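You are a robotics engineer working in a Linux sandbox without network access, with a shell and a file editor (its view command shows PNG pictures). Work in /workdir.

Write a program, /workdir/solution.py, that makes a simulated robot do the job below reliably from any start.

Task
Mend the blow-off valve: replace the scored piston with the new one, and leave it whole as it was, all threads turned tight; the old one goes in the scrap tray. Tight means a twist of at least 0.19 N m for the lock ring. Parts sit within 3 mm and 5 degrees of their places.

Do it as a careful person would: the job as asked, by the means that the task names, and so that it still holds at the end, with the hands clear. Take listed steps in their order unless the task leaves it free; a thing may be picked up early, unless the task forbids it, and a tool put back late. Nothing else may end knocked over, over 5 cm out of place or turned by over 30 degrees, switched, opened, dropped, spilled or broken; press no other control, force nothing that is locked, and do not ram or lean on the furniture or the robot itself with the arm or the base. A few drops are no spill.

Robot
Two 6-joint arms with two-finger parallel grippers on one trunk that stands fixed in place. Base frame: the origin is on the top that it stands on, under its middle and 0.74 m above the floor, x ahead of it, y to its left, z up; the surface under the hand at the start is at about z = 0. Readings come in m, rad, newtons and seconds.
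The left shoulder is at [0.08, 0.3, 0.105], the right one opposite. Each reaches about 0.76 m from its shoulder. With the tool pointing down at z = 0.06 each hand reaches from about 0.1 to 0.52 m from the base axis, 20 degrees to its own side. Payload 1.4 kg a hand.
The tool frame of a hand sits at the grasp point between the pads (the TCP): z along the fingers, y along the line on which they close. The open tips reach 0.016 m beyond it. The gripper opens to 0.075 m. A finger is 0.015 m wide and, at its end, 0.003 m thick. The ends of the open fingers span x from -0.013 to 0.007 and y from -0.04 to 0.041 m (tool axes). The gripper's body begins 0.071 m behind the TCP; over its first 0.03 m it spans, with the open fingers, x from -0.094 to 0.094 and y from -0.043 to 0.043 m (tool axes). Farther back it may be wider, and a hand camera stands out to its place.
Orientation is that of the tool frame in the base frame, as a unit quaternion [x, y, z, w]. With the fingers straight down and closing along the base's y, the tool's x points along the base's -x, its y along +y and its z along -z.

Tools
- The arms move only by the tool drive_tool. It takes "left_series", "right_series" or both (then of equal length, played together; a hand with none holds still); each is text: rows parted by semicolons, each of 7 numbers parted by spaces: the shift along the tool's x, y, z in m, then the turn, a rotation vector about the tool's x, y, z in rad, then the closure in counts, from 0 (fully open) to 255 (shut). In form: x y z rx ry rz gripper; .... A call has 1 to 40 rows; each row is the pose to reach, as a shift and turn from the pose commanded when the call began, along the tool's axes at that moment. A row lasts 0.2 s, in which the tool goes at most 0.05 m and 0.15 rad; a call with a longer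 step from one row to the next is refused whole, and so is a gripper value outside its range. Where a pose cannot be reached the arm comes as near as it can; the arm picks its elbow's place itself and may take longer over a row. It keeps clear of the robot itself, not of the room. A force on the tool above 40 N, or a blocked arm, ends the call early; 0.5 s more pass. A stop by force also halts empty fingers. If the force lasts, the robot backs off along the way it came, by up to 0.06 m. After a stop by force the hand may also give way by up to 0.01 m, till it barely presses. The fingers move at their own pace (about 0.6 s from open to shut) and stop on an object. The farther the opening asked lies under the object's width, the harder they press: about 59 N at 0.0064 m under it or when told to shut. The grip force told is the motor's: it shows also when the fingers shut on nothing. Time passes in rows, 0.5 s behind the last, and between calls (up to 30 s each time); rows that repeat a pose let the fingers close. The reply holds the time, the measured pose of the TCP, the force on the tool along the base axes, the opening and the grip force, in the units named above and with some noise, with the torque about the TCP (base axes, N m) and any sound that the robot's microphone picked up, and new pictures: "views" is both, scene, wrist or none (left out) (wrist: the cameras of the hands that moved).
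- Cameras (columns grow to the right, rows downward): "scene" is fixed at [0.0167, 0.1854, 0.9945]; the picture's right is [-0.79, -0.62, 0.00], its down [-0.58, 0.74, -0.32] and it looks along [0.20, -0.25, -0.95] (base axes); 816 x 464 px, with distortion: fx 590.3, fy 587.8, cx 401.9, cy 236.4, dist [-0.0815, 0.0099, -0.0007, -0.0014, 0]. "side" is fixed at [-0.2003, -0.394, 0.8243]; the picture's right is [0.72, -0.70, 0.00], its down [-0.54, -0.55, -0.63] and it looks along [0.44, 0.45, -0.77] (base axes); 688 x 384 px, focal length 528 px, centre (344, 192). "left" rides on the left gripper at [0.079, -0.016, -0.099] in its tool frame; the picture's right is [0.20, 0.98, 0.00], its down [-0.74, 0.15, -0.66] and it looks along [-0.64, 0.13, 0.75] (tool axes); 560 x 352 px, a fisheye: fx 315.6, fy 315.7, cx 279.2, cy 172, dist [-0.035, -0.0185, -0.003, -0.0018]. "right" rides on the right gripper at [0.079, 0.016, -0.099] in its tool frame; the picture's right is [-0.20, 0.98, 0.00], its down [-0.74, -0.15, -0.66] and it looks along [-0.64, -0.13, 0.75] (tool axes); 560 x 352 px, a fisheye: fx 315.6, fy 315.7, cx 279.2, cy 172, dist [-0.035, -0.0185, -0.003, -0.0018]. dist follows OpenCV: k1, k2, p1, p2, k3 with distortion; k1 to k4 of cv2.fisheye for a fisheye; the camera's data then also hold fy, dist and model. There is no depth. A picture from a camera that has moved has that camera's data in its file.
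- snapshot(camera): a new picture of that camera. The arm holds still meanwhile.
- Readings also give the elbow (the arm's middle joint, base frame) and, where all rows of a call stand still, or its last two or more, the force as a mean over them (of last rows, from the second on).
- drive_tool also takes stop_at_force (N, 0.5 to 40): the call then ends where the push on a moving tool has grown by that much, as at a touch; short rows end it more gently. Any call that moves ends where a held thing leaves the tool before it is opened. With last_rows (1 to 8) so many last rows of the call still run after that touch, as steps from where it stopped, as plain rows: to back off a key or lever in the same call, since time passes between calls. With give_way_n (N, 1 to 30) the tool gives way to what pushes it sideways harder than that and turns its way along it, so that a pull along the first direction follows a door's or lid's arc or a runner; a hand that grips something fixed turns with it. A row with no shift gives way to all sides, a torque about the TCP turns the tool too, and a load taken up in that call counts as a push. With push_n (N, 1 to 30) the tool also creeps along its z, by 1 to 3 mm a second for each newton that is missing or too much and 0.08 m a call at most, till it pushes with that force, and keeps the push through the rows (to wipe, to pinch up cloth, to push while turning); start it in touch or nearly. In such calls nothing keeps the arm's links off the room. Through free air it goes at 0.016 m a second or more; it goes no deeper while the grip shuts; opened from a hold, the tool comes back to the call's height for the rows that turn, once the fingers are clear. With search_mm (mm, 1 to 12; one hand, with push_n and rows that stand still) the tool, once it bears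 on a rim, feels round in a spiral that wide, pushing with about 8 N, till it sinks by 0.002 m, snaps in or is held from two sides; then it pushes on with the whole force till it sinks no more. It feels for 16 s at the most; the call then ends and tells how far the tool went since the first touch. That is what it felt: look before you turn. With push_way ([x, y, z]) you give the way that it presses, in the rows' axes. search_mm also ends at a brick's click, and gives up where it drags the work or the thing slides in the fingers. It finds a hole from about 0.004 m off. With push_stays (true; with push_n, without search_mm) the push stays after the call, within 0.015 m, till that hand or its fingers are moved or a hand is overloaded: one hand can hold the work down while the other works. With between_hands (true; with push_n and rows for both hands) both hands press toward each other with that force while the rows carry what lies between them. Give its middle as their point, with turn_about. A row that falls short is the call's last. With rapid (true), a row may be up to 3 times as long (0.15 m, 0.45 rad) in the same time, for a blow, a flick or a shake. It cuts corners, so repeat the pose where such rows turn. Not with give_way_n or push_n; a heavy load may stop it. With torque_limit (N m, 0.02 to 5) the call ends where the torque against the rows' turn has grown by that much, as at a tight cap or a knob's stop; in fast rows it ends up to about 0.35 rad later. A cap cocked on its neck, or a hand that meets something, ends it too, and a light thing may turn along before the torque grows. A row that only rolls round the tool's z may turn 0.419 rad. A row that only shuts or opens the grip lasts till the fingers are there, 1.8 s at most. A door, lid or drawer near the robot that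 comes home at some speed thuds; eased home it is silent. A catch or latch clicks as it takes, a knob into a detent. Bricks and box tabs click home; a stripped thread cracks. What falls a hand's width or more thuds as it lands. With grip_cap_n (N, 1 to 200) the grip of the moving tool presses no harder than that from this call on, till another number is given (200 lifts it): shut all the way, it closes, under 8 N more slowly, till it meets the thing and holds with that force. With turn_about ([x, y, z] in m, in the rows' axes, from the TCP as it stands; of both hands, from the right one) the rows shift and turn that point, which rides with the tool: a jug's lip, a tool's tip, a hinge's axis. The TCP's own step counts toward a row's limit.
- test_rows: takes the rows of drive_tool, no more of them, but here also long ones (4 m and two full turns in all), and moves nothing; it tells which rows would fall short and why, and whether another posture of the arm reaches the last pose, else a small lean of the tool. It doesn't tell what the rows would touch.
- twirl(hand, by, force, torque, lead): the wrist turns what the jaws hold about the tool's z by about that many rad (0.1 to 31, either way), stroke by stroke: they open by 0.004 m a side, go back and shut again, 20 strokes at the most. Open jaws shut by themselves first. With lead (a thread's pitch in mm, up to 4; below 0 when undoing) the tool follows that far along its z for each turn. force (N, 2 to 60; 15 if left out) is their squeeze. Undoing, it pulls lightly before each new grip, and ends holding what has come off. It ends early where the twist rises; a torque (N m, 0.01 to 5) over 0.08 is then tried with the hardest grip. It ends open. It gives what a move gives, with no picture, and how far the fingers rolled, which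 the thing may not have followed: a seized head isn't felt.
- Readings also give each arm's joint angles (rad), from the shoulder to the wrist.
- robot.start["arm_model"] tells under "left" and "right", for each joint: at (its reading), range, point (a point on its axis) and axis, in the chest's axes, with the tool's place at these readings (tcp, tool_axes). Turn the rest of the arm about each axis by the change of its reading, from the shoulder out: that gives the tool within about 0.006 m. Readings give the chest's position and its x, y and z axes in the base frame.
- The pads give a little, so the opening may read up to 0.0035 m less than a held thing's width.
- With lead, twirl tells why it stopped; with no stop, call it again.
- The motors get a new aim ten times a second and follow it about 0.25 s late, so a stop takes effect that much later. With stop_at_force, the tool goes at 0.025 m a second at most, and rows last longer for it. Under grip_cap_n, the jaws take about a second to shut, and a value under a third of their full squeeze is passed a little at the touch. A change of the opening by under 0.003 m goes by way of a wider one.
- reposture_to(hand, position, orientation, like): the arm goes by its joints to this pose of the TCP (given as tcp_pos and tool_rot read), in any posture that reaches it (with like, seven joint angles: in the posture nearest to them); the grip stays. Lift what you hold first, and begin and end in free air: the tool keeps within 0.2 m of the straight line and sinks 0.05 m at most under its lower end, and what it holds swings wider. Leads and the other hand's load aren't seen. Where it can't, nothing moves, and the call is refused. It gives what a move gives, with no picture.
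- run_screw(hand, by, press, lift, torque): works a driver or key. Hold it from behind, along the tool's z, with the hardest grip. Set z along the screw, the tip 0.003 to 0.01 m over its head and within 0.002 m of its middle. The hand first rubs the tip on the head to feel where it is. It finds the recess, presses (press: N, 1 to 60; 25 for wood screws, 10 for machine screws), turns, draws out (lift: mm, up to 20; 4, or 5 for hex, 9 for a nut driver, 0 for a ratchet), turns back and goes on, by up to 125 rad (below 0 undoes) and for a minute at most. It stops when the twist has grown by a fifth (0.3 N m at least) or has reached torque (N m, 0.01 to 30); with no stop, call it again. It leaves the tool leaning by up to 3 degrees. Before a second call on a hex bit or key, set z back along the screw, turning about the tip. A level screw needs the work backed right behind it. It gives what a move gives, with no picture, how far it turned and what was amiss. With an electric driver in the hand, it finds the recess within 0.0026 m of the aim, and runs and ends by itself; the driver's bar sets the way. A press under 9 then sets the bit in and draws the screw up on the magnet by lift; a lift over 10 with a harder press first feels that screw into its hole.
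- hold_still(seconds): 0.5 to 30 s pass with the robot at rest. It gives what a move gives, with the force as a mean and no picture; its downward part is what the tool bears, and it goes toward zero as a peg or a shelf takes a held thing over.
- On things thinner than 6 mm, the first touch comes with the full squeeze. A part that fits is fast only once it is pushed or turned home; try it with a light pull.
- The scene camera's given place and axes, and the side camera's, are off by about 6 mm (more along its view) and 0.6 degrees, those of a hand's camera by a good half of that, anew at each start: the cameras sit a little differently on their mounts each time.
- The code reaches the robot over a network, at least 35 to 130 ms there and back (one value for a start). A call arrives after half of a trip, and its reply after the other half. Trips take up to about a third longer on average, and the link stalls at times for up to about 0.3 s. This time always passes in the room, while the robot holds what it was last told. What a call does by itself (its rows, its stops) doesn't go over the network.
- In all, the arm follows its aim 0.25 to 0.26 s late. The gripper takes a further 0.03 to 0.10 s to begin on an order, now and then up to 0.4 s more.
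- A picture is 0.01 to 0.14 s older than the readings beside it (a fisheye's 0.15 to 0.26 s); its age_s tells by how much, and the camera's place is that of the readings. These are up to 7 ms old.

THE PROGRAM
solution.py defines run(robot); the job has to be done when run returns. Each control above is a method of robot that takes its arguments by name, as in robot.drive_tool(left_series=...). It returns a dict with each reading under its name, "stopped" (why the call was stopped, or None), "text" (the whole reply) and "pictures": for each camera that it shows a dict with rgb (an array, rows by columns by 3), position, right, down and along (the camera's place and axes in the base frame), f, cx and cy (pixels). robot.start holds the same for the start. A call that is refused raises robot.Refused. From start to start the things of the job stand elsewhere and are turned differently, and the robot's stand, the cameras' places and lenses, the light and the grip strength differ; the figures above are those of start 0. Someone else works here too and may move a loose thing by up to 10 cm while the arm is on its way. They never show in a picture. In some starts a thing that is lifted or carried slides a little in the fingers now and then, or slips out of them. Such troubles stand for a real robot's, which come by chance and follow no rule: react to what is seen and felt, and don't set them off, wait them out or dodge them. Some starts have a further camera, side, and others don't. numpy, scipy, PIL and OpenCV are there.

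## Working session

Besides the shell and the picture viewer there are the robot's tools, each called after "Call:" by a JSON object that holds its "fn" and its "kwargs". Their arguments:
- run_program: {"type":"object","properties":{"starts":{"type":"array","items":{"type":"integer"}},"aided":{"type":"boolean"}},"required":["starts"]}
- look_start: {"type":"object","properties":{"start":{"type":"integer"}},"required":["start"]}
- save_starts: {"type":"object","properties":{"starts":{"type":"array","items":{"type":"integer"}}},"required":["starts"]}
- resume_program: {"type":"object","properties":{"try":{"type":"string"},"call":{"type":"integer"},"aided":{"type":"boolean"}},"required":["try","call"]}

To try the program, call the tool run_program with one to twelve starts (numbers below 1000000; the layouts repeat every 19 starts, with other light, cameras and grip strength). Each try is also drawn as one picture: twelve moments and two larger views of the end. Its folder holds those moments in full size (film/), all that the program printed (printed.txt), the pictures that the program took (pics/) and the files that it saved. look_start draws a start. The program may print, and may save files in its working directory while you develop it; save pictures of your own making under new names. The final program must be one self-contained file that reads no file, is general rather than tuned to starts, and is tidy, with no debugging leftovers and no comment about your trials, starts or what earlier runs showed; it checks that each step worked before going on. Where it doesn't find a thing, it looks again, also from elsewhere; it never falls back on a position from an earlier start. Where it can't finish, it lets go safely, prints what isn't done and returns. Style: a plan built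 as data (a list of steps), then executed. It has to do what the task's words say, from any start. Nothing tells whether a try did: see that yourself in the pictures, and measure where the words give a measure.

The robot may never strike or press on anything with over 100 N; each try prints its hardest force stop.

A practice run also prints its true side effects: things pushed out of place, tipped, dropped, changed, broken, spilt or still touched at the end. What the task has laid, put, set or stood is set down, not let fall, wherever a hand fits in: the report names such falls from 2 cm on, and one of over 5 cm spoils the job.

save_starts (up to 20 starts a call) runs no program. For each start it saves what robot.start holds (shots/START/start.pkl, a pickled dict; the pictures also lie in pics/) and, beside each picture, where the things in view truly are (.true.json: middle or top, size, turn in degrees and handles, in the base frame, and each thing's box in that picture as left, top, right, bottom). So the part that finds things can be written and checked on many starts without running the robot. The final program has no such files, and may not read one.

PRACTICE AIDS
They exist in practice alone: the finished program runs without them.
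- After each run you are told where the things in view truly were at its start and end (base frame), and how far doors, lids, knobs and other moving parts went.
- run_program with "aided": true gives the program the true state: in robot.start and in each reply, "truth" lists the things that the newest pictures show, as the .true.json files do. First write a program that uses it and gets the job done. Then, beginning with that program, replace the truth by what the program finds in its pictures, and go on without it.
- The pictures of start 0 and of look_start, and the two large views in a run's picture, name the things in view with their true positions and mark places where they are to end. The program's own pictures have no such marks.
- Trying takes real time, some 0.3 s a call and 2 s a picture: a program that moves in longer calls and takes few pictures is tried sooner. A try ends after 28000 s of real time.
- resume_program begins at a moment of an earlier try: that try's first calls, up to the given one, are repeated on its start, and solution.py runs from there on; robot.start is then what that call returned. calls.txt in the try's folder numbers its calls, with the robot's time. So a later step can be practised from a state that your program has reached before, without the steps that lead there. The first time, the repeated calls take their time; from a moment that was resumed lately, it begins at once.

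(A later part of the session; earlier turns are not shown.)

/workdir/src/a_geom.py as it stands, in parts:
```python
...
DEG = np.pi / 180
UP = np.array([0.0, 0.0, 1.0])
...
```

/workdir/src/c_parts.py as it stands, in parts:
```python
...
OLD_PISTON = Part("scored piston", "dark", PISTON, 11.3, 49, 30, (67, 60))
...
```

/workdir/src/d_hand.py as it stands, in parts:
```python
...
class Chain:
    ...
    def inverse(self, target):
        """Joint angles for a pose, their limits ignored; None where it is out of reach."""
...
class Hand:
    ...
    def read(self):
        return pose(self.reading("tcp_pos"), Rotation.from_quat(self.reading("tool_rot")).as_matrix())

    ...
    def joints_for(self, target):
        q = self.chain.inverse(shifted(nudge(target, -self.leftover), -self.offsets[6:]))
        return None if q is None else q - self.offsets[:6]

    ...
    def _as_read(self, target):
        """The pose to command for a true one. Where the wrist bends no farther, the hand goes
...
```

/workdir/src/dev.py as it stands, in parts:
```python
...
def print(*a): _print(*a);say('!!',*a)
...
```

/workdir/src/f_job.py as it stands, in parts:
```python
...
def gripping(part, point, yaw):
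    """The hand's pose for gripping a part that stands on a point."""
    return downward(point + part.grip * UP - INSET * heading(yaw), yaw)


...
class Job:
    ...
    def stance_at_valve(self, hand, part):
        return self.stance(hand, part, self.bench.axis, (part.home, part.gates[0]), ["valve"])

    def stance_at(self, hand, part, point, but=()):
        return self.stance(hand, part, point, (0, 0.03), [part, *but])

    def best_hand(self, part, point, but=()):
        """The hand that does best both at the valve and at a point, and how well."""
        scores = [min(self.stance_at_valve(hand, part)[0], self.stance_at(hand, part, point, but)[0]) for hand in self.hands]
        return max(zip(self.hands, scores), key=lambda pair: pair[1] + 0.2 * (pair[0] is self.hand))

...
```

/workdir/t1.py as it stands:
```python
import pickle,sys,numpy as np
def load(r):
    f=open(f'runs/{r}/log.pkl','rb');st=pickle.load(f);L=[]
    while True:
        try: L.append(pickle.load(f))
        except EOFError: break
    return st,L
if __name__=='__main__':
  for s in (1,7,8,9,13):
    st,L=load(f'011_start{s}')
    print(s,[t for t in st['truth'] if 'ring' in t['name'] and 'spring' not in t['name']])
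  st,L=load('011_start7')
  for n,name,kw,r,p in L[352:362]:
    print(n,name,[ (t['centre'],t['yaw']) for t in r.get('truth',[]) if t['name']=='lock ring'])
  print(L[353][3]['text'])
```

Call:
{"fn": "run_program", "kwargs": {"starts": [2,3,4,6,10,11,12,14,15,16,17,18], "aided": true}}

```text
start 2: the program ran to its end; ended at 711 s after 412 calls; force stops 0; side effects: none; picture: runs/013_start2/film.png
truly, at the start (base frame, m): new piston middle [0.199, 0.097, 0.027], turned -77.0 degrees; valve dome middle [0.215, -0.02, 0.088], turned -90.0 degrees; lock ring middle [0.215, -0.02, 0.062], turned -90.0 degrees; scrap top [0.2, -0.21, 0.004], turned -90.0 degrees; scrap tray middle [0.2, -0.21, 0.015], turned -90.0 degrees; leaflet middle [0.412, 0.019, 0.133], turned -89.0 degrees; sealed tub middle [0.63, 0.53, 0.025], turned -104.0 degrees; aerosol can middle [0.63, -0.58, 0.098], turned -76.0 degrees
truly, at the end (base frame, m): new piston middle [0.215, -0.02, 0.057], turned -138.0 degrees; valve dome middle [0.215, -0.02, 0.088], turned -55.0 degrees; lock ring middle [0.215, -0.02, 0.062], turned -42.0 degrees; scored piston middle [0.202, -0.208, 0.031], turned -118.0 degrees; scrap top [0.2, -0.21, 0.004], turned -90.0 degrees; scrap tray middle [0.2, -0.21, 0.015], turned -90.0 degrees

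start 3: the program ran to its end; ended at 903 s after 515 calls; force stops 0; side effects: none; picture: runs/013_start3/film.png
truly, at the start (base frame, m): new piston middle [0.3, 0.238, 0.027], turned -85.0 degrees; valve dome middle [0.315, 0.03, 0.088], turned -90.0 degrees; lock ring middle [0.315, 0.03, 0.062], turned -90.0 degrees; scrap top [0.3, -0.16, 0.004], turned -90.0 degrees; scrap tray middle [0.3, -0.16, 0.015], turned -90.0 degrees; leaflet middle [0.529, 0.032, 0.133], turned -94.0 degrees; aerosol can middle [0.73, -0.53, 0.098], turned -76.0 degrees; sealed tub middle [0.73, 0.58, 0.025], turned -104.0 degrees
truly, at the end (base frame, m): new piston middle [0.315, 0.03, 0.057], turned -118.0 degrees; valve dome middle [0.315, 0.03, 0.088], turned -116.0 degrees; lock ring middle [0.315, 0.03, 0.062], turned -45.0 degrees; scored piston middle [0.302, -0.156, 0.031], turned 150.0 degrees; scrap top [0.3, -0.16, 0.004], turned -90.0 degrees; scrap tray middle [0.3, -0.16, 0.015], turned -90.0 degrees
lay_aside (dome): the dome slid in the fingers
put_on (new piston): the new piston does not sit in its place
put_on (new piston): the new piston does not stand where it should
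put_on (dome): stopped in row 8 (left hand): the held thing left the tool; the commanded pose is now the measured one
put_on (dome): the dome slid in the fingers

start 4: the program ran to its end; ended at 806 s after 470 calls; force stops 0; side effects: none; picture: runs/013_start4/film.png
truly, at the start (base frame, m): new piston middle [0.23, 0.165, 0.027], turned -103.0 degrees; valve dome middle [0.265, 0.03, 0.088], turned -90.0 degrees; lock ring middle [0.265, 0.03, 0.062], turned -90.0 degrees; scrap top [0.25, -0.16, 0.004], turned -90.0 degrees; scrap tray middle [0.25, -0.16, 0.015], turned -90.0 degrees; leaflet middle [0.492, 0.149, 0.133], turned -76.0 degrees; aerosol can middle [0.68, -0.53, 0.098], turned -76.0 degrees
truly, at the end (base frame, m): new piston middle [0.265, 0.03, 0.057], turned -154.0 degrees; spring seat middle [0.266, 0.03, 0.093], turned -71.0 degrees; valve dome middle [0.266, 0.03, 0.088], turned -91.0 degrees; lock ring middle [0.265, 0.03, 0.062], turned 127.0 degrees; scored piston middle [0.249, -0.159, 0.031], turned 144.0 degrees; scrap top [0.25, -0.16, 0.004], turned -90.0 degrees; scrap tray middle [0.25, -0.16, 0.015], turned -90.0 degrees
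put_on (new piston): the new piston does not sit in its place
put_on (new piston): the new piston does not stand where it should
put_on (new piston): the new piston does not stand where it should

start 6: the program ran to its end; ended at 559 s after 284 calls; force stops 0; side effects: none; picture: runs/013_start6/film.png
truly, at the start (base frame, m): new piston middle [0.149, 0.136, 0.027], turned -44.0 degrees; valve dome middle [0.215, 0.03, 0.088], turned -90.0 degrees; lock ring middle [0.215, 0.03, 0.062], turned -90.0 degrees; scrap top [0.2, -0.16, 0.004], turned -90.0 degrees; scrap tray middle [0.2, -0.16, 0.015], turned -90.0 degrees; leaflet middle [0.494, 0.047, 0.133], turned -90.0 degrees; aerosol can middle [0.63, -0.53, 0.098], turned -76.0 degrees; sealed tub middle [0.63, 0.58, 0.025], turned -104.0 degrees
truly, at the end (base frame, m): new piston middle [0.215, 0.03, 0.057], turned -127.0 degrees; piston spring middle [0.11, -0.035, 0.016], turned -112.0 degrees; spring seat middle [0.337, 0.218, 0.008], turned -30.0 degrees; valve dome middle [0.334, 0.114, 0.031], turned -30.0 degrees; lock ring middle [0.25, 0.173, 0.01], turned -107.0 degrees; scored piston middle [0.203, -0.161, 0.031], turned -94.0 degrees; scrap top [0.2, -0.16, 0.004], turned -90.0 degrees; scrap tray middle [0.2, -0.16, 0.015], turned -90.0 degrees; leaflet middle [0.494, 0.047, 0.133], turned -90.0 degrees
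put_on (new piston): the new piston does not sit in its place
put_on (new piston): the new piston does not stand where it should
ouble(f"the {name} is nowhere to be seen")
<run_path>.Trouble: the new piston is nowhere to be seen

start 10: the program ran to its end; ended at 558 s after 337 calls; force stops 0; side effects: none; picture: runs/013_start10/film.png
truly, at the start (base frame, m): new piston middle [0.14, 0.243, 0.027], turned 153.0 degrees; valve dome middle [0.315, 0.08, 0.088], turned -90.0 degrees; lock ring middle [0.315, 0.08, 0.062], turned -90.0 degrees; scrap top [0.3, -0.11, 0.004], turned -90.0 degrees; scrap tray middle [0.3, -0.11, 0.015], turned -90.0 degrees; leaflet middle [0.544, 0.092, 0.133], turned -95.0 degrees; aerosol can middle [0.73, -0.48, 0.098], turned -76.0 degrees
truly, at the end (base frame, m): new piston middle [0.14, 0.243, 0.027], turned 153.0 degrees; piston spring middle [0.187, -0.008, 0.016], turned -116.0 degrees; spring seat middle [0.205, 0.171, 0.008], turned -92.0 degrees; valve dome middle [0.31, 0.228, 0.031], turned -65.0 degrees; lock ring middle [0.173, 0.08, 0.01], turned -175.0 degrees; scored piston middle [0.3, -0.104, 0.031], turned 148.0 degrees; scrap top [0.3, -0.11, 0.004], turned -90.0 degrees; scrap tray middle [0.3, -0.11, 0.015], turned -90.0 degrees; leaflet middle [0.544, 0.092, 0.133], turned -95.0 degrees
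put_on (new piston): the fingers have shut on nothing
put_on (new piston): the fingers have shut on nothing
put_on (new piston): the new piston does not stand where it should
put_on (new piston): the fingers have shut on nothing
put_on (new piston): the new piston does not stand where it should
put_on (new piston): the fingers have shut on nothing
in carry_out
    raise Trouble(f"{ATTEMPTS} attempts failed")
<run_path>.Trouble: 6 attempts failed

start 11: the program ran to its end; ended at 564 s after 296 calls; force stops 0; side effects: none; picture: runs/013_start11/film.png
truly, at the start (base frame, m): new piston middle [0.12, 0.151, 0.027], turned -87.0 degrees; valve dome middle [0.315, 0.08, 0.088], turned -90.0 degrees; lock ring middle [0.315, 0.08, 0.062], turned -90.0 degrees; scrap top [0.3, -0.11, 0.004], turned -90.0 degrees; leaflet middle [0.556, 0.156, 0.133], turned -94.0 degrees; scrap tray middle [0.3, -0.11, 0.015], turned -90.0 degrees; aerosol can middle [0.73, -0.48, 0.098], turned -76.0 degrees
truly, at the end (base frame, m): new piston middle [0.315, 0.08, 0.057], turned -114.0 degrees; piston spring middle [0.191, -0.025, 0.016], turned -116.0 degrees; spring seat middle [0.207, 0.169, 0.008], turned -89.0 degrees; valve dome middle [0.311, 0.227, 0.031], turned -150.0 degrees; lock ring middle [0.175, 0.064, 0.01], turned -156.0 degrees; scored piston middle [0.302, -0.111, 0.031], turned -171.0 degrees; scrap top [0.3, -0.11, 0.004], turned -90.0 degrees; scrap tray middle [0.3, -0.11, 0.015], turned -90.0 degrees
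put_on (new piston): the new piston does not sit in its place
put_on (new piston): the new piston does not stand where it should
ouble(f"the {name} is nowhere to be seen")
<run_path>.Trouble: the new piston is nowhere to be seen

start 12: the program ran to its end; ended at 765 s after 441 calls; force stops 0; side effects: none; picture: runs/013_start12/film.png
truly, at the start (base frame, m): new piston middle [0.401, 0.213, 0.027], turned 136.0 degrees; valve dome middle [0.315, 0.03, 0.088], turned -90.0 degrees; lock ring middle [0.315, 0.03, 0.062], turned -90.0 degrees; scrap top [0.3, -0.16, 0.004], turned -90.0 degrees; scrap tray middle [0.3, -0.16, 0.015], turned -90.0 degrees; leaflet middle [0.573, 0.096, 0.133], turned -85.0 degrees; aerosol can middle [0.73, -0.53, 0.098], turned -76.0 degrees; sealed tub middle [0.73, 0.58, 0.025], turned -104.0 degrees
truly, at the end (base frame, m): new piston middle [0.315, 0.03, 0.057], turned -170.0 degrees; valve dome middle [0.315, 0.03, 0.088], turned 115.0 degrees; lock ring middle [0.315, 0.03, 0.062], turned -57.0 degrees; scored piston middle [0.302, -0.162, 0.031], turned -9.0 degrees; scrap top [0.3, -0.16, 0.004], turned -90.0 degrees; scrap tray middle [0.3, -0.16, 0.015], turned -90.0 degrees

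start 14: the program ran to its end; ended at 420 s after 236 calls; force stops 0; side effects: none; picture: runs/013_start14/film.png
truly, at the start (base frame, m): new piston middle [0.182, 0.112, 0.027], turned -13.0 degrees; valve dome middle [0.265, -0.02, 0.088], turned -90.0 degrees; lock ring middle [0.265, -0.02, 0.062], turned -90.0 degrees; scrap top [0.25, -0.21, 0.004], turned -90.0 degrees; leaflet middle [0.498, -0.154, 0.133], turned -80.0 degrees; scrap tray middle [0.25, -0.21, 0.015], turned -90.0 degrees; sealed tub middle [0.68, 0.53, 0.025], turned -104.0 degrees; aerosol can middle [0.68, -0.58, 0.098], turned -76.0 degrees
truly, at the end (base frame, m): new piston middle [0.182, 0.112, 0.027], turned -13.0 degrees; piston spring middle [0.351, -0.147, 0.016], turned -167.0 degrees; spring seat middle [0.141, -0.151, 0.008], turned -150.0 degrees; valve dome middle [0.141, 0.026, 0.031], turned -171.0 degrees; lock ring middle [0.127, -0.061, 0.01], turned -163.0 degrees; scored piston middle [0.209, -0.127, 0.027], turned 164.0 degrees; scrap top [0.25, -0.21, 0.004], turned -90.0 degrees; scrap tray middle [0.25, -0.21, 0.015], turned -90.0 degrees; leaflet middle [0.498, -0.154, 0.133], turned -80.0 degrees
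scrap (scored piston): something is in the way of the scored piston
scrap (scored piston): something is in the way of the scored piston
scrap (scored piston): something is in the way of the scored piston
scrap (scored piston): something is in the way of the scored piston
scrap (scored piston): something is in the way of the scored piston
scrap (scored piston): the scored piston does not stand where it should
in carry_out
    raise Trouble(f"{ATTEMPTS} attempts failed")
<run_path>.Trouble: 6 attempts failed

start 15: the program ran to its end; ended at 360 s after 200 calls; force stops 0; side effects: bv worn is still touched; picture: runs/013_start15/film.png
truly, at the start (base frame, m): new piston middle [0.158, 0.195, 0.027], turned 27.0 degrees; valve dome middle [0.215, 0.08, 0.088], turned -90.0 degrees; lock ring middle [0.215, 0.08, 0.062], turned -90.0 degrees; scrap top [0.2, -0.11, 0.004], turned -90.0 degrees; leaflet middle [0.478, 0.054, 0.133], turned -106.0 degrees; scrap tray middle [0.2, -0.11, 0.015], turned -90.0 degrees; aerosol can middle [0.63, -0.48, 0.098], turned -76.0 degrees; sealed tub middle [0.63, 0.63, 0.025], turned -104.0 degrees
truly, at the end (base frame, m): new piston middle [0.158, 0.195, 0.027], turned 27.0 degrees; piston spring middle [0.106, 0.023, 0.016], turned -81.0 degrees; spring seat middle [0.331, 0.127, 0.008], turned -51.0 degrees; valve dome middle [0.089, 0.1, 0.031], turned -98.0 degrees; lock ring middle [0.256, 0.23, 0.01], turned -96.0 degrees; scored piston middle [-0.017, -0.063, 0.235], turned -144.0 degrees; scrap top [0.2, -0.11, 0.004], turned -90.0 degrees; scrap tray middle [0.2, -0.11, 0.015], turned -90.0 degrees
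scrap (scored piston): the scrap tray is not where it should be
scrap (scored piston): something is in the way of the scored piston
scrap (scored piston): something is in the way of the scored piston
scrap (scored piston): something is in the way of the scored piston
scrap (scored piston): something is in the way of the scored piston
scrap (scored piston): something is in the way of the scored piston
in carry_out
    raise Trouble(f"{ATTEMPTS} attempts failed")
<run_path>.Trouble: 6 attempts failed

start 16: the program ran to its end; ended at 674 s after 369 calls; force stops 0; side effects: none; picture: runs/013_start16/film.png
truly, at the start (base frame, m): new piston middle [0.333, 0.179, 0.027], turned -119.0 degrees; valve dome middle [0.315, -0.07, 0.088], turned -90.0 degrees; lock ring middle [0.315, -0.07, 0.062], turned -90.0 degrees; scrap top [0.3, -0.26, 0.004], turned -90.0 degrees; scrap tray middle [0.3, -0.26, 0.015], turned -90.0 degrees; leaflet middle [0.56, -0.151, 0.133], turned -101.0 degrees; sealed tub middle [0.73, 0.48, 0.025], turned -104.0 degrees
truly, at the end (base frame, m): new piston middle [0.315, -0.07, 0.057], turned -152.0 degrees; piston spring middle [0.315, -0.07, 0.072], turned -91.0 degrees; spring seat middle [0.316, -0.07, 0.093], turned -93.0 degrees; valve dome middle [0.315, -0.07, 0.088], turned -90.0 degrees; lock ring middle [0.182, -0.075, 0.01], turned -76.0 degrees; scored piston middle [0.303, -0.257, 0.031], turned -172.0 degrees; scrap top [0.3, -0.26, 0.004], turned -90.0 degrees; scrap tray middle [0.3, -0.26, 0.015], turned -90.0 degrees; leaflet middle [0.56, -0.151, 0.133], turned -101.0 degrees
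screw_on (lock ring): the lock ring does not stand where it should
screw_on (lock ring): the lock ring does not stand where it should
screw_on (lock ring): the lock ring does not stand where it should
screw_on (lock ring): the lock ring does not stand where it should
screw_on (lock ring): the lock ring does not stand where it should
screw_on (lock ring): the lock ring does not stand where it should
in carry_out
    raise Trouble(f"{ATTEMPTS} attempts failed")
<run_path>.Trouble: 6 attempts failed

start 17: the program ran to its end; ended at 592 s after 324 calls; force stops 0; side effects: none; picture: runs/013_start17/film.png
truly, at the start (base frame, m): new piston middle [0.22, 0.021, 0.027], turned -80.0 degrees; valve dome middle [0.315, 0.08, 0.088], turned -90.0 degrees; lock ring middle [0.315, 0.08, 0.062], turned -90.0 degrees; scrap top [0.3, -0.11, 0.004], turned -90.0 degrees; scrap tray middle [0.3, -0.11, 0.015], turned -90.0 degrees; leaflet middle [0.58, 0.058, 0.133], turned -93.0 degrees; aerosol can middle [0.73, -0.48, 0.098], turned -76.0 degrees
truly, at the end (base frame, m): new piston middle [0.315, 0.08, 0.057], turned -60.0 degrees; valve dome middle [0.315, 0.08, 0.088], turned -123.0 degrees; lock ring middle [0.182, 0.116, 0.01], turned 179.0 degrees; scored piston middle [0.301, -0.105, 0.031], turned -10.0 degrees; scrap top [0.3, -0.11, 0.004], turned -90.0 degrees; scrap tray middle [0.3, -0.11, 0.015], turned -90.0 degrees; leaflet middle [0.58, 0.058, 0.133], turned -93.0 degrees
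put_on (new piston): the new piston does not sit in its place
screw_on (lock ring): the lock ring does not stand where it should
screw_on (lock ring): the lock ring does not stand where it should
screw_on (lock ring): the lock ring does not stand where it should
screw_on (lock ring): the lock ring does not stand where it should
screw_on (lock ring): the lock ring does not stand where it should
screw_on (lock ring): the lock ring does not stand where it should
in carry_out
    raise Trouble(f"{ATTEMPTS} attempts failed")
<run_path>.Trouble: 6 attempts failed

start 18: the program ran to its end; ended at 403 s after 218 calls; force stops 0; side effects: none; picture: runs/013_start18/film.png
truly, at the start (base frame, m): new piston middle [0.261, 0.246, 0.027], turned 80.0 degrees; valve dome middle [0.215, 0.13, 0.088], turned -90.0 degrees; lock ring middle [0.215, 0.13, 0.062], turned -90.0 degrees; scrap top [0.2, -0.06, 0.004], turned -90.0 degrees; leaflet middle [0.461, 0.195, 0.133], turned -80.0 degrees; aerosol can middle [0.63, -0.43, 0.098], turned -76.0 degrees; scrap tray middle [0.2, -0.06, 0.015], turned -90.0 degrees
truly, at the end (base frame, m): new piston middle [0.215, 0.13, 0.057], turned 49.0 degrees; piston spring middle [0.323, 0.165, 0.016], turned -105.0 degrees; spring seat middle [0.323, 0.093, 0.008], turned -115.0 degrees; valve dome middle [0.084, 0.12, 0.031], turned -90.0 degrees; lock ring middle [0.249, 0.344, 0.01], turned -74.0 degrees; scored piston middle [0.199, -0.055, 0.031], turned -110.0 degrees; scrap top [0.2, -0.06, 0.004], turned -90.0 degrees; scrap tray middle [0.2, -0.06, 0.015], turned -90.0 degrees; leaflet middle [0.461, 0.195, 0.133], turned -80.0 degrees
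put_on (new piston): the new piston does not sit in its place
ouble(f"the {name} is nowhere to be seen")
<run_path>.Trouble: the new piston is nowhere to be seen
```

```bash
cd /workdir; grep -h -B3 "lift_of" runs/013_start{2,3,4,6,11,12,16,17,18}/out.txt | grep -E "fit|lift_of" | grep -v "fit valve" | cut -c1-110 | sed 's/  */ /g' | paste - - - | cut -c1-220 | grep -E "new piston" 
```

```text
 fit scored piston 0.78 [ 0.8 0.7 -1.4 0.4 0.1 0. ] at [213.9 -19. 28.6]	 fit scored piston 0.78 [ 0.7 0.6 -5. 0.4 0.1 -0. ] at [213.8 -19.1 29. ]	 lift_of new piston -0.0014136623017031238
 fit scored piston 0.78 [ 1.8 -1.3 -3.4 -0.1 0.6 0. ] at [328.3 38.3 26.6]	 fit scored piston 0.76 [ 1.3 -0.9 -6.8 0.5 1.3 0. ] at [327.8 38.7 27.2]	 lift_of new piston None
 fit scored piston 0.79 [ 1.5 -0.9 -3.2 -0.2 0.5 -0. ] at [328. 38.7 26.8]	 fit scored piston 0.79 [ 1.4 -0.9 -6.7 -0.3 0.4 -0. ] at [327.9 38.8 27.3]	 lift_of new piston None
 fit scored piston 0.81 [ 1.7 -1. -2.7 -0.6 -0.2 -0. ] at [328.1 38.7 27.4]	 fit scored piston 0.81 [ 1.6 -0.9 -6.1 -0.6 -0.4 0. ] at [328. 38.8 27.9]	 lift_of new piston -0.0026521377720306084
 fit scored piston 0.79 [ 0.5 -2. -3.5 -0.3 0.5 0. ] at [259.1 37.9 26.5]	 fit scored piston 0.79 [ 0.5 -1.9 -7.2 -0.4 0.4 0. ] at [259. 38.1 26.8]	 lift_of new piston None
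 fit scored piston 0.75 [ 1.8 0.2 -3.1 -0.2 0.2 -0. ] at [260.4 40.2 26.9]	 fit scored piston 0.75 [ 1.7 0.2 -6.4 -0.2 -0. -0. ] at [260.3 40.2 27.6]	 lift_of new piston None
 fit scored piston 0.80 [ 0.8 -2. -4.2 -0.4 0.3 -0. ] at [259.3 37.9 25.8]	 fit scored piston 0.78 [ 0.3 -0.4 -6.9 2.5 1.2 0. ] at [258.9 39.5 27.1]	 lift_of new piston None
 fit scored piston 0.72 [ 1.7 0.4 -2.5 -0.1 0. -0. ] at [260.3 40.3 27.5]	 fit scored piston 0.72 [ 1.6 0.4 -6. -0. -0.1 0. ] at [260.1 40.3 28. ]	 lift_of new piston -0.002044020814730131
 fit scored piston 0.80 [ 0.4 2.1 -3.3 0.4 0.1 -0. ] at [215.5 27.7 26.7]	 fit scored piston 0.80 [ 0.3 1.9 -7. 0.4 0.1 -0. ] at [215.5 27.5 27. ]	 lift_of new piston None
 fit scored piston 0.78 [ 0.8 -1.6 -3.8 -0.1 0.3 -0. ] at [216. 24. 26.2]	 fit scored piston 0.78 [ 0.7 -1.4 -7.2 -0.1 0.2 0. ] at [215.9 24.2 26.8]	 lift_of new piston None
 fit scored piston 0.81 [ 1.6 -1.1 -3.6 0.1 -0. -0. ] at [326.5 94.7 26.4]	 fit scored piston 0.80 [ 1.5 -1. -7.1 0. -0.1 -0. ] at [326.4 94.8 26.9]	 lift_of new piston None
 fit scored piston 0.83 [ 0.3 -0.6 -4. 0.8 2.5 0. ] at [325.3 95.2 26.1]	 fit scored piston 0.82 [ 0.2 -0.5 -7.3 0.8 2.4 0. ] at [325.1 95.3 26.7]	 lift_of new piston None
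 fit scored piston 0.80 [ 1.2 -0.8 -3.5 -0.3 0.2 -0. ] at [326.1 95. 26.5]	 fit scored piston 0.80 [ 1.1 -0.8 -6.9 -0.3 0.1 0. ] at [326. 95.1 27.1]	 lift_of new piston None
 fit scored piston 0.80 [ 0.7 1.7 -2.5 0.3 0.4 -0. ] at [323.9 29.8 27.5]	 fit scored piston 0.80 [ 0.7 1.6 -6.2 0.4 0.3 -0. ] at [323.9 29.7 27.8]	 lift_of new piston -0.0021819588365831234
 fit scored piston 0.78 [ 0.1 1.6 -3.1 0.1 0.3 0. ] at [333.9 -63.1 26.9]	 fit scored piston 0.78 [ 0.1 1.5 -6.6 0.2 0.2 0. ] at [333.8 -63.3 27.4]	 lift_of new piston -0.002606696896718202
 fit scored piston 0.77 [ 2.1 -1.3 -3.9 -0.8 -0.2 0. ] at [322.1 87.1 26.1]	 fit scored piston 0.77 [ 0. -0.2 -6.2 0.9 3. 0. ] at [320. 88.2 27.8]	 lift_of new piston None
 fit scored piston 0.78 [ 1.2 -0.8 -3. -0.4 0.1 -0. ] at [321.2 87.6 27. ]	 fit scored piston 0.78 [ 1. -0.7 -6.7 -0.4 0.1 0. ] at [321. 87.7 27.3]	 lift_of new piston -0.0026809142245540415
 fit scored piston 0.80 [ 1.8 -1.4 -3.2 -0.3 -0.1 -0. ] at [213.8 119.1 26.8]	 fit scored piston 0.79 [ 1.7 -1.3 -7. -0.3 -0.2 0. ] at [213.8 119.1 27. ]	 lift_of new piston None
 fit scored piston 0.76 [ 1.2 -1.1 -3.4 -0.5 0.4 -0. ] at [213.3 119.4 26.6]	 fit scored piston 0.75 [ 1.1 -1. -6.9 -0.6 0.3 -0. ] at [213.2 119.4 27.1]	 lift_of new piston None
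```

```bash
cd /workdir && sed -n '/== 5/,$p' runs/013_start15/out.txt | cut -c1-200 | head -90
```

```text
== 5 scrap scored piston real 540 cpu 14
-- take_off scored piston left
#140 20 t270 l [ -0.6   1.5 120.5] tilt [-0.2 -0.1] roll 0 F [-0.9, 0.0, -1.7] Tz 0.0 w 46.6 0.1
#141 1 t272 l [ -1.1   1.4 120.6] tilt [-0.1 -0.1] roll 0 F [-0.1, 0.5, -0.7] Tz -0.01 w 33.7 0.0
      fit valve 0.80 [ 0.3  0.3 -0.1  0.1  0.1 -0. ] at 
#143 9 t274 l [-0.8  0.8 79.4] tilt [0.1 0. ] roll -0 F [-2.6, 4.2, -2.8] Tz 0.01 w 33.7 0.1
      fit valve 0.80 [ 0.2  0.1 -0.3 -0.2  0.1 -0.1] at 
-- grip scored piston
#145 1 {'grip_cap_n': 35} t276 l [-0.8  0.3 79.9] tilt [0.1 0.1] roll 0 F [0.2, -1.6, 0.9] Tz 0.06 w 11.1 33.7
      truth scored piston [215  80  57] y-90 t1
      fit scored piston 0.65 [ 0.9  1.1 -1.1 -0.1  0.2 -0. ] at [ 0.2  1.1 48.8]
      hold [ 0.2  1.1 48.8] lean -0.2
      fit valve 0.80 [ 0.3 -0.2  0.2 -0.2 -0.   0.1] at 
#147 10 t279 l [ -0.1  -0.6 120.5] tilt [0.1 0.1] roll 0 F [0.0, 0.1, -2.0] Tz 0.0 w 11.1 33.4 part [ 0.8  0.3 71.7]
      truth scored piston [215  79  98] y-90 t1
      fit scored piston 0.82 [-1.  -1.  -0.5 -0.5 -1.3  0. ] at [-0.8  0.1 48.3]
      hold [-0.8  0.1 48.3] lean 1.1
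      fit valve 0.82 [-0.4  1.   0.7  0.4 -0.   0.3] at 
-- set_down
#149 22 t285 l [  -5.7 -210.3   84.6] tilt [ 0.5 -3.8] roll 0 F [1.6, -4.2, -0.8] Tz -0.01 w 11.1 33.1 part [  -4.9 -214.2   36.5]
#150 6 t286 l [  -6.8 -206.5   86.7] tilt [ 0.5 -3.4] roll 0 F [-2.4, 8.1, -6.2] Tz -0.01 w 11.1 33.4 part [  -6.  -210.1   38.6]
#151 6 t288 l [  -7.7 -208.5   86.8] tilt [ 0.3 -3.5] roll -0 F [4.0, -13.0, 0.8] Tz -0.09 w 11.1 33.8 part [  -7.  -212.2   38.6]
      truth scored piston [ 211 -129   60] y-106 t3
      fit scored piston 0.81 [-1.4 -1.2  0.1 -0.1 -1.4 -0. ] at [-1.2 -0.  48.9]
      hold [-1.2 -0.  48.9] lean 1.2
      fit ? 0.83 [-8.1  0.5  1.   0.2  0.3 -0.4] at [ 199.8 -110.6    1. ]
!! scrap (scored piston): the scrap tray is not where it should be
-- recover scored piston
-- free_hand
#153 5 t290 l [  -5.3 -217.   119.7] tilt [ 3. -9.] roll 0 F [1.2, -2.7, -1.8] Tz -0.04 w 11.1 33.0 part [  -2.4 -225.8   71.8]
-- set_down
#154 30 t293 l [116.5 -89.9 155.2] tilt [ 4.9 -4.8] roll -0 F [1.7, -2.2, -1.0] Tz 0.03 w 11.1 33.5 part [121.4 -94.9 106.8]
#155 6 t295 l [117.  -83.9 152.2] tilt [ 4.3 -3.8] roll -0 F [0.3, -1.1, -2.1] Tz -0.08 w 11.1 33.4 part [121.4 -88.1 103.7]
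#156 6 t297 l [119.1 -80.2 152.1] tilt [ 4.2 -3.6] roll -0 F [-2.6, 2.1, -5.4] Tz 0.04 w 11.1 33.3 part [123.5 -84.2 103.6]
      truth scored piston [337  -3 130] y-83 t6
      fit scored piston 0.75 [-1.1 -1.3 -0.6 -0.3 -1.3 -0. ] at [-1.  -0.1 48.2]
      hold [-1.  -0.1 48.2] lean 1.1
#158 6 t298 l [105.5 -59.1 118.8] tilt [0.5 1. ] roll -1 F [-1.8, 1.8, -1.3] Tz 0.04 w 11.1 33.2 part [106.5 -59.1  70.6]
-- touch_down
#159 19 t301 l [123.4 -79.2 159.2] tilt [ 5.2 -4.7] roll -0 F [-3.5, 3.9, -6.1] Tz -0.02 w 11.1 33.4 part [128.3 -83.9 111.5]
      truth scored piston [342  -2 137] y-83 t8
      fit scored piston 0.74 [-1.2 -0.9  0.1 -0.4 -1.1  0. ] at [-1.1  0.2 48.9]
      hold [-1.1  0.2 48.9] lean 0.9
-- touch_down
#161 16 t302 l [122.3 -77.2 158.7] tilt [ 4.9 -4.4] roll -1 F [6.8, -9.0, 3.1] Tz 0.1 w 11.1 33.3 part [127.3 -81.6 110.3]
!! scrap (scored piston): something is in the way of the scored piston
-- recover scored piston
-- free_hand
#162 19 t304 l [  90.2 -123.1  164. ] tilt [ 5.8 -7.7] roll -1 F [-3.0, 4.9, -5.1] Tz 0.02 w 11.1 33.3 part [  96.  -130.3  116. ]
-- set_down
#163 25 t306 l [  67.2 -144.1  153.3] tilt [ 4.4 -7.3] roll -1 F [3.1, -4.8, -0.3] Tz -0.02 w 11.1 33.6 part [  71.6 -151.1  105.2]
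#164 6 t308 l [  68.6 -135.8  155. ] tilt [ 4.4 -6.7] roll -1 F [0.9, -1.1, -2.3] Tz -0.02 w 11.1 33.5 part [  73.1 -142.3  106.8]
#165 6 t309 l [  71.  -131.1  152.4] tilt [ 4.1 -5.8] roll -1 F [-5.9, 10.0, -10.3] Tz 0.07 w 11.1 33.5 part [  75.2 -136.8  104. ]
      truth scored piston [289 -55 130] y-93 t8
      fit scored piston 0.82 [-1.2 -1.2 -0.1 -0.4 -1.2  0. ] at [-1.1 -0.  48.7]
      hold [-1.1 -0.  48.7] lean 1.1
#167 6 t311 l [  63.4 -110.8  118.6] tilt [ 1.2 -0.8] roll -1 F [1.6, -3.9, 1.5] Tz 0.03 w 11.1 33.4 part [  65.  -112.3   70. ]
-- touch_down
#168 19 t314 l [  76.3 -133.   158.9] tilt [ 4.9 -7.4] roll -1 F [-4.3, 6.0, -8.3] Tz 0.03 w 11.1 33.0 part [  81.1 -140.1  110.9]
      truth scored piston [295 -57 136] y-93 t9
      fit scored piston 0.82 [-1.  -1.1 -0.5 -0.4 -1.4  0. ] at [-0.9  0.  48.3]
      hold [-0.9  0.  48.3] lean 1.2
-- touch_down
#170 16 t315 l [  75.5 -132.1  159.2] tilt [ 4.9 -7.1] roll -1 F [0.4, -0.7, -2.8] Tz -0.04 w 11.1 33.4 part [  80.1 -138.8  111.6]
!! scrap (scored piston): something is in the way of the scored piston
-- recover scored piston
-- free_hand
#171 25 t318 l [ -34.6 -210.6  167.9] tilt [  3.8 -13.5] roll -2 F [-0.1, 1.2, -3.8] Tz -0.03 w 11.1 33.1 part [ -31.2 -222.9  121.3]
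-- set_down
#172 34 t320 l [-114.8 -226.5  162.3] tilt [  1.  -13.5] roll -2 F [0.6, -4.7, -0.7] Tz 0.02 w 11.1 33.0 part [-113.9 -238.7  115.6]
#173 6 t322 l [-111.1 -226.6  160.2] tilt [  1.  -13.3] roll -2 F [0.2, 2.9, -3.6] Tz 0.0 w 11.1 33.0 part [-110.1 -238.7  113.5]
#174 6 t324 l [-107.3 -224.7  158.7] tilt [  1.  -12.7] roll -2 F [-0.4, 2.0, -2.7] Tz 0.02 w 11.1 33.5 part [-106.3 -236.3  111.8]
      truth scored piston [ 109 -150  134] y-122 t12
      fit scored piston 0.81 [-1.  -1.2 -0.5 -0.1 -1.4 -0. ] at [-0.9 -0.1 48.3]
      hold [-0.9 -0.1 48.3] lean 1.2
#176 6 t325 l [-104.4 -217.9  123.6] tilt [ 1.3 -8.4] roll -2 F [0.0, -4.6, 1.8] Tz 0.0 w 11.1 33.6 part [-103.3 -225.9   75.9]
-- touch_down
#177 20 t328 l [-103.3 -228.1  156.9] tilt [  1.5 -13.1] roll -2 F [-0.8, 3.6, -5.2] Tz -0.02 w 11.1 33.1 part [-102.1 -240.   110.1]
      truth scored piston [ 113 -154  132] y-121 t13
      fit scored piston 0.82 [-1.1 -1.2 -0.5 -0.2 -1.3  0. ] at [-0.9 -0.1 48.3]
      hold [-0.9 -0.1 48.3] lean 1.2
-- touch_down
#179 14 t329 l [-103.6 -228.5  159.3] tilt [  1.5 -13.4] roll -2 F [0.1, -3.2, -0.5] Tz -0.03 w 11.1 33.3 part [-102.4 -240.7  112.5]
!! scrap (scored piston): something is in the way of the scored piston
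-- recover scored piston
-- free_hand
#180 39 t332 l [-200.2 -189.1  155.9] tilt [ -1.1 -12.5] roll -5 F [-0.4, -5.3, 0.3] Tz 0.02 w 11.1 33.5 part [-201.3 -200.5  109. ]
-- set_down
#181 40 t333 l [-200.2 -189.1  155.8] tilt [ -0.9 -12.4] roll -5 F [-0.1, -4.2, 0.0] Tz 0.0 w 11.1 33.8 part [-201.2 -200.4  108.8]
#182 1 t333 l [-201.3 -188.6  155.9] tilt [ -0.8 -12.4] roll -5 F [2.2, 8.5, -5.8] Tz -0.05 w 11.1 32.7 part [-202.1 -199.9  108.9]
```

```bash
cd /workdir && cat > t5.py <<'E'
from t1 import load
import glob,re,collections
std=re.compile(r'^(time_s|(left|right)_(tcp_pos|tool_rot|wrist_force|ft_torque|width|finger_force|joint angles|elbow)|chest|taken|(left|right) joints allow)')
keys=collections.Counter()
for d in sorted(glob.glob('runs/013_*')):
    st,L=load(d[5:]);c=0
    for n,name,kw,r,p in L:
        keys.update(r.keys())
        x=[l for l in r['text'].split('\n') if l and not std.match(l)]
        if x and c<4: c+=1;print(d,n,name,x)
print(keys)
E
python3 t5.py | cut -c1-400
```

```text
runs/013_start10 7 drive_tool ['left_mean force: [0.32, 0.06, -0.21]', 'right_mean force: [0.29, -0.12, 0.05]']
runs/013_start10 18 drive_tool ['left_mean force: [0.1, 0.06, -0.08]', 'right_mean force: [0.45, -0.1, -0.07]']
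runs/013_start10 24 drive_tool ['left_mean force: [0.62, -0.78, 0.2]', 'right_mean force: [0.1, -0.04, -0.04]']
runs/013_start10 28 drive_tool ['left_mean force: [-0.44, -0.45, -0.57]', 'right_mean force: [0.08, 0.2, 0.39]']
runs/013_start11 7 drive_tool ['left_mean force: [-0.17, -0.06, -0.39]', 'right_mean force: [-0.18, 0.48, -0.25]']
runs/013_start11 18 drive_tool ['left_mean force: [-0.6, 0.14, -0.45]', 'right_mean force: [-0.14, 0.3, -0.27]']
runs/013_start11 24 drive_tool ['left_mean force: [-1.41, 1.54, -0.31]', 'right_mean force: [0.2, 0.42, -0.12]']
runs/013_start11 28 drive_tool ['left_mean force: [0.19, 0.17, 0.21]', 'right_mean force: [0.08, 0.23, -0.01]']
runs/013_start12 7 drive_tool ['left_mean force: [-0.03, -0.85, -0.23]', 'right_mean force: [0.4, 0.12, -0.02]']
runs/013_start12 19 drive_tool ['left_mean force: [1.37, -1.24, 0.83]', 'right_mean force: [0.39, 0.33, 0.07]']
runs/013_start12 25 drive_tool ['left_mean force: [-3.05, 3.24, -0.86]', 'right_mean force: [0.17, -0.26, 0.25]']
runs/013_start12 29 drive_tool ['left_mean force: [3.95, -2.84, 0.48]', 'right_mean force: [0.38, 0.14, 0.39]']
runs/013_start14 7 drive_tool ['left_mean force: [-0.02, -0.27, 0.08]', 'right_mean force: [0.62, -0.65, 0.28]']
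runs/013_start14 18 drive_tool ['left_mean force: [-0.26, -0.28, -0.12]', 'right_mean force: [0.31, -0.12, -0.39]']
runs/013_start14 26 drive_tool ['left_mean force: [-0.03, 0.11, 0.23]', 'right_mean force: [0.4, 1.01, -0.01]']
runs/013_start14 30 drive_tool ['left_mean force: [0.05, 0.11, 0.2]', 'right_mean force: [3.27, 4.74, 2.03]']
runs/013_start15 7 drive_tool ['left_mean force: [0.14, -0.25, 0.01]', 'right_mean force: [0.53, -0.83, 0.3]']
runs/013_start15 18 drive_tool ['left_mean force: [-0.43, 1.32, -0.51]', 'right_mean force: [0.3, -0.23, 0.22]']
runs/013_start15 24 drive_tool ['left_mean force: [-1.52, 2.27, -0.47]', 'right_mean force: [0.35, -0.66, 0.57]']
runs/013_start15 28 drive_tool ['left_mean force: [2.03, -3.22, 1.28]', 'right_mean force: [0.32, -0.4, 0.2]']
runs/013_start16 7 drive_tool ['left_mean force: [0.18, 0.4, 0.39]', 'right_mean force: [-0.2, 0.21, -0.2]']
runs/013_start16 18 drive_tool ['left_mean force: [0.14, 0.51, 0.15]', 'right_mean force: [0.66, 0.14, 0.4]']
runs/013_start16 22 drive_tool ['left_mean force: [0.09, 0.16, 0.14]', 'right_mean force: [0.24, 0.38, -0.13]']
runs/013_start16 26 drive_tool ['left_mean force: [-0.05, 0.44, 0.03]', 'right_mean force: [2.11, 2.64, 1.41]']
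runs/013_start17 7 drive_tool ['left_mean force: [0.27, 0.26, 0.1]', 'right_mean force: [-0.16, -0.2, -0.36]']
runs/013_start17 18 drive_tool ['left_mean force: [2.08, -1.78, 1.9]', 'right_mean force: [-0.26, 0.05, -0.04]']
runs/013_start17 24 drive_tool ['left_mean force: [-0.57, 0.86, -0.11]', 'right_mean force: [-0.07, -0.05, -0.14]']
runs/013_start17 28 drive_tool ['left_mean force: [3.28, -1.93, 0.88]', 'right_mean force: [0.01, -0.19, 0.02]']
runs/013_start18 7 drive_tool ['left_mean force: [0.55, 1.25, 0.99]', 'right_mean force: [0.3, 0.15, -0.04]']
runs/013_start18 18 drive_tool ['left_mean force: [-0.24, -0.74, 0.39]', 'right_mean force: [0.09, 0.12, 0.15]']
runs/013_start18 22 drive_tool ['left_mean force: [0.01, -0.01, -0.35]', 'right_mean force: [-0.13, -0.21, 0.23]']
runs/013_start18 26 drive_tool ['left_mean force: [2.11, -2.16, 0.39]', 'right_mean force: [0.05, 0.05, 0.0]']
runs/013_start2 7 drive_tool ['left_mean force: [-0.31, -1.07, -0.24]', 'right_mean force: [0.47, -1.49, 0.5]']
runs/013_start2 16 drive_tool ['left_mean force: [-0.05, -0.64, -0.46]', 'right_mean force: [1.27, 1.84, 0.64]']
runs/013_start2 20 drive_tool ['left_mean force: [-0.44, -0.63, -0.41]', 'right_mean force: [-1.8, -2.65, -0.32]']
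runs/013_start2 24 drive_tool ['left_mean force: [-0.5, -0.54, -0.14]', 'right_mean force: [-0.74, 1.59, 0.96]']
runs/013_start3 7 drive_tool ['left_mean force: [0.44, 0.86, 0.72]', 'right_mean force: [0.89, -1.14, 0.73]']
runs/013_start3 19 drive_tool ['left_mean force: [-1.03, 1.31, -1.36]', 'right_mean force: [0.53, -0.99, 0.53]']
runs/013_start3 25 drive_tool ['left_mean force: [0.36, -0.42, 0.25]', 'right_mean force: [0.43, -0.87, 0.59]']
runs/013_start3 29 drive_tool ['left_mean force: [5.06, -4.89, 1.62]', 'right_mean force: [0.21, -0.79, 0.23]']
runs/013_start4 7 drive_tool ['left_mean force: [0.16, 0.01, -0.33]', 'right_mean force: [0.02, 0.59, -0.62]']
runs/013_start4 18 drive_tool ['left_mean force: [0.33, -0.28, -0.17]', 'right_mean force: [0.05, 0.26, -0.33]']
runs/013_start4 24 drive_tool ['left_mean force: [-0.14, 0.63, -0.06]', 'right_mean force: [-0.05, 0.56, -0.34]']
runs/013_start4 28 drive_tool ['left_mean force: [0.67, -0.74, -0.07]', 'right_mean force: [0.25, 0.18, -0.21]']
runs/013_start6 7 drive_tool ['left_mean force: [-0.06, -0.51, -0.85]', 'right_mean force: [0.32, -0.12, -0.33]']
runs/013_start6 16 drive_tool ['left_mean force: [-0.19, 1.15, -0.96]', 'right_mean force: [-0.26, 0.73, -0.67]']
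runs/013_start6 22 drive_tool ['left_mean force: [0.1, -0.68, 0.02]', 'right_mean force: [-0.15, 0.6, -0.72]']
runs/013_start6 26 drive_tool ['left_mean force: [2.26, -3.38, 0.54]', 'right_mean force: [-0.21, 0.39, -0.42]']
Counter({'stopped': 4102, 'text': 4102, 'truth': 4102, 'time_s': 2900, 'left_tcp_pos': 2900, 'left_tool_rot': 2900, 'left_wrist_force': 2900, 'left_ft_torque': 2900, 'left_width': 2900, 'left_finger_force': 2900, 'left_joint angles': 2900, 'left_elbow': 2900, 'right_tcp_pos': 2900, 'right_tool_rot': 2900, 'right_wrist_force': 2900, 'right_ft_torque': 2900, 'right_width': 2900, 'right_finger_force'
```

```bash
cd /workdir && sed -i "s/elbow)|chest/elbow|mean force)|chest/" t5.py && python3 t5.py | cut -c1-400; python3 - <<'E'
from t1 import load
st,L=load('013_start15')
for n in (147,149,150,151,153,154):
    _,name,kw,r,p=L[n-1];print(n,r['left_tcp_pos'],r['left_joint angles'],r['time_s']);
print(L[148][2]['left_series'].replace(';','\n'))
E
```

```text
runs/013_start10 169 drive_tool ["left hand out of reach, approached as far as the arm can: row 3 (row 3: the arm would meet the robot's body; short by 0.014 m and 0.0 rad)"]
runs/013_start10 170 drive_tool ["left hand out of reach, approached as far as the arm can: row 1 (row 1: the arm would meet the robot's body; short by 0.004 m and 0.0 rad)"]
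runs/013_start10 171 drive_tool ["left hand out of reach, approached as far as the arm can: row 1 (row 1: the arm would meet the robot's body; short by 0.004 m and 0.0 rad)"]
runs/013_start10 174 drive_tool ["left hand out of reach, approached as far as the arm can: row 2 (row 2: the arm would meet the robot's body; short by 0.007 m and 0.0 rad)"]
runs/013_start14 164 drive_tool ['right hand out of reach, approached as far as the arm can: row 28 (row 28: joint 4 at its end (1 is at the shoulder); short by 0.007 m and 0.087 rad)']
runs/013_start14 171 drive_tool ['right hand out of reach, approached as far as the arm can: row 4 (row 4: joint 4 at its end (1 is at the shoulder); short by 0.004 m and 0.0 rad)']
runs/013_start14 172 drive_tool ['right hand out of reach, approached as far as the arm can: row 1 (row 1: joint 4 at its end (1 is at the shoulder); short by 0.008 m and 0.017 rad)']
runs/013_start14 173 drive_tool ['right hand out of reach, approached as far as the arm can: row 1 (row 1: joint 4 at its end (1 is at the shoulder); short by 0.004 m and 0.0 rad)']
runs/013_start15 154 drive_tool ['left hand out of reach, approached as far as the arm can: row 11 (row 11: joint 4 at its end (1 is at the shoulder); short by 0.01 m and 0.035 rad)']
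runs/013_start15 159 drive_tool ['left hand out of reach, approached as far as the arm can: row 12 (row 12: joint 4 at its end (1 is at the shoulder); short by 0.005 m and 0.0 rad)']
runs/013_start15 161 drive_tool ['left hand out of reach, approached as far as the arm can: row 2 (row 2: joint 4 at its end (1 is at the shoulder); short by 0.005 m and 0.0 rad)']
runs/013_start15 162 drive_tool ['left hand out of reach, approached as far as the arm can: row 6 (row 6: joint 4 at its end (1 is at the shoulder); short by 0.013 m and 0.035 rad)']
runs/013_start3 313 drive_tool ['stopped in row 8 (left hand): the held thing left the tool; the commanded pose is now the measured one']
Counter({'stopped': 4102, 'text': 4102, 'truth': 4102, 'time_s': 2900, 'left_tcp_pos': 2900, 'left_tool_rot': 2900, 'left_wrist_force': 2900, 'left_ft_torque': 2900, 'left_width': 2900, 'left_finger_force': 2900, 'left_joint angles': 2900, 'left_elbow': 2900, 'right_tcp_pos': 2900, 'right_tool_rot': 2900, 'right_wrist_force': 2900, 'right_ft_torque': 2900, 'right_width': 2900, 'right_finger_force'
147 [0.2008, 0.0564, 0.1225] [1.026, 0.08, 0.0, 1.737, 1.194, 1.557, 0.079] 279.4
149 [0.1878, -0.1554, 0.0902] [1.285, 0.901, 0.0, 0.648, 1.403, 1.546, 0.058] 284.8
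150 [0.1867, -0.1516, 0.0921] [1.285, 0.887, 0.0, 0.667, 1.407, 1.55, 0.059] 286.5
151 [0.1858, -0.1536, 0.0923] [1.286, 0.892, 0.0, 0.656, 1.405, 1.546, 0.059] 288.4
153 [0.1879, -0.1618, 0.1281] [1.293, 0.843, 0.0, 0.602, 1.407, 1.566, 0.063] 290.1
154 [0.3196, -0.0308, 0.1618] [0.901, 0.588, 0.0, 0.895, 1.415, 1.571, 0.051] 293.1
-0.00205 -0.00011 -0.01570 -0.00257 0.00411 -0.00013 255
-0.00411 -0.00022 -0.03140 -0.00514 0.00822 -0.00026 255
-0.01726 -0.00773 -0.02955 -0.00250 0.00878 0.02254 255
-0.03041 -0.01524 -0.02769 0.00014 0.00934 0.04534 255
-0.04314 -0.02399 -0.02585 0.00280 0.00990 0.06814 255
-0.05588 -0.03274 -0.02401 0.00547 0.01046 0.09094 255
-0.06811 -0.04270 -0.02220 0.00815 0.01102 0.11374 255
-0.08035 -0.05266 -0.02039 0.01084 0.01157 0.13654 255
-0.09202 -0.06380 -0.01872 0.01387 0.00850 0.15935 255
-0.10369 -0.07495 -0.01704 0.01691 0.00542 0.18217 255
-0.11505 -0.08739 -0.01746 0.02859 -0.07187 0.20503 255
-0.12642 -0.09983 -0.01788 0.04026 -0.14922 0.22769 255
-0.13674 -0.11326 -0.01724 0.04983 -0.18485 0.24988 255
-0.14706 -0.12669 -0.01660 0.05939 -0.22049 0.27204 255
-0.14419 -0.12600 0.00646 0.05064 -0.13511 0.27281 255
-0.14133 -0.12532 0.02953 0.04183 -0.04973 0.27325 255
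-0.13846 -0.12463 0.05259 0.03299 0.03564 0.27335 255
-0.13547 -0.12769 0.05540 0.01627 0.04843 0.30554 255
-0.14068 -0.12229 0.05043 0.04551 0.02604 0.24937 255
-0.13697 -0.12617 0.05401 0.02463 0.04204 0.28941 255
-0.13920 -0.12385 0.05188 0.03716 0.03244 0.26534 255
-0.13846 -0.12463 0.05259 0.03299 0.03564 0.27335 255
```

```bash
cd /workdir && cat >> ov.py <<'E'
def job_of(run,n):
    sys.modules.setdefault('<run_path>',types.ModuleType('<run_path>')).__dict__.update(globals())
    class U(pickle.Unpickler):
        def persistent_load(s,k): return globals()[k]
    return U(open(f'runs/{run}/state_{n}.pkl','rb')).load()[0]
E
grep kept runs/013_start15/out.txt | tr '\n' ' '; cat > t6.py <<'E'
exec(open('ov.py').read())
j=job_of('013_start15',139);h=j.hands[0];b=j.bench
print(b.axis,b.tray[:3,3],h.offsets[:6]/DEG,h.offsets[6:]*1e3,h.leftover)
p=b.tray[:3,3]+0.004*UP
print(j.best_hand(OLD_PISTON,p,['tray'])[1],[j.stance_at(x,OLD_PISTON,p,['tray']) for x in j.hands],[j.stance_at_valve(x,OLD_PISTON) for x in j.hands])
yaw=j.stance_at(h,OLD_PISTON,p,['tray'])[1]
for z in (0,0.04,0.1):
    T=gripping(OLD_PISTON,p+z*UP,yaw);print(T[:3,3],h.joints_for(T));A=h._as_read(T);print(A[:3,3],h.chain.inverse(A))
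E
python3 t6.py
```

```text
kept 0  kept 6  kept 86  kept 104  kept 122  kept 139  [0.22 0.08 0.  ] [ 0.21 -0.11 -0.  ] [-0.1   0.41  0.32  6.16  0.83  0.13] [30.72 -3.45 -2.44] [ 0.    0.    0.    0.01  0.01 -0.  ]
1.0 [(np.float64(1.0), np.float64(-1.2253502657196063)), (np.float64(1.0), np.float64(0.9069090362676862))] [(np.float64(1.0), np.float64(-0.9457200855288519)), (np.float64(0.7840287309990188), np.float64(-0.6298977393584062))]
[ 0.21 -0.11  0.05] [1.29 0.81 0.95 1.26 1.56 0.06]
[ 0.18 -0.13  0.06] [1.29 0.81 0.95 1.26 1.56 0.06]
[ 0.21 -0.11  0.09] [1.29 0.84 0.73 1.44 1.56 0.06]
[ 0.18 -0.13  0.1 ] [1.29 0.84 0.73 1.44 1.56 0.06]
[ 0.21 -0.11  0.15] None
[ 0.18 -0.13  0.16] [1.3  0.67 0.77 1.4  1.57 0.06]
```

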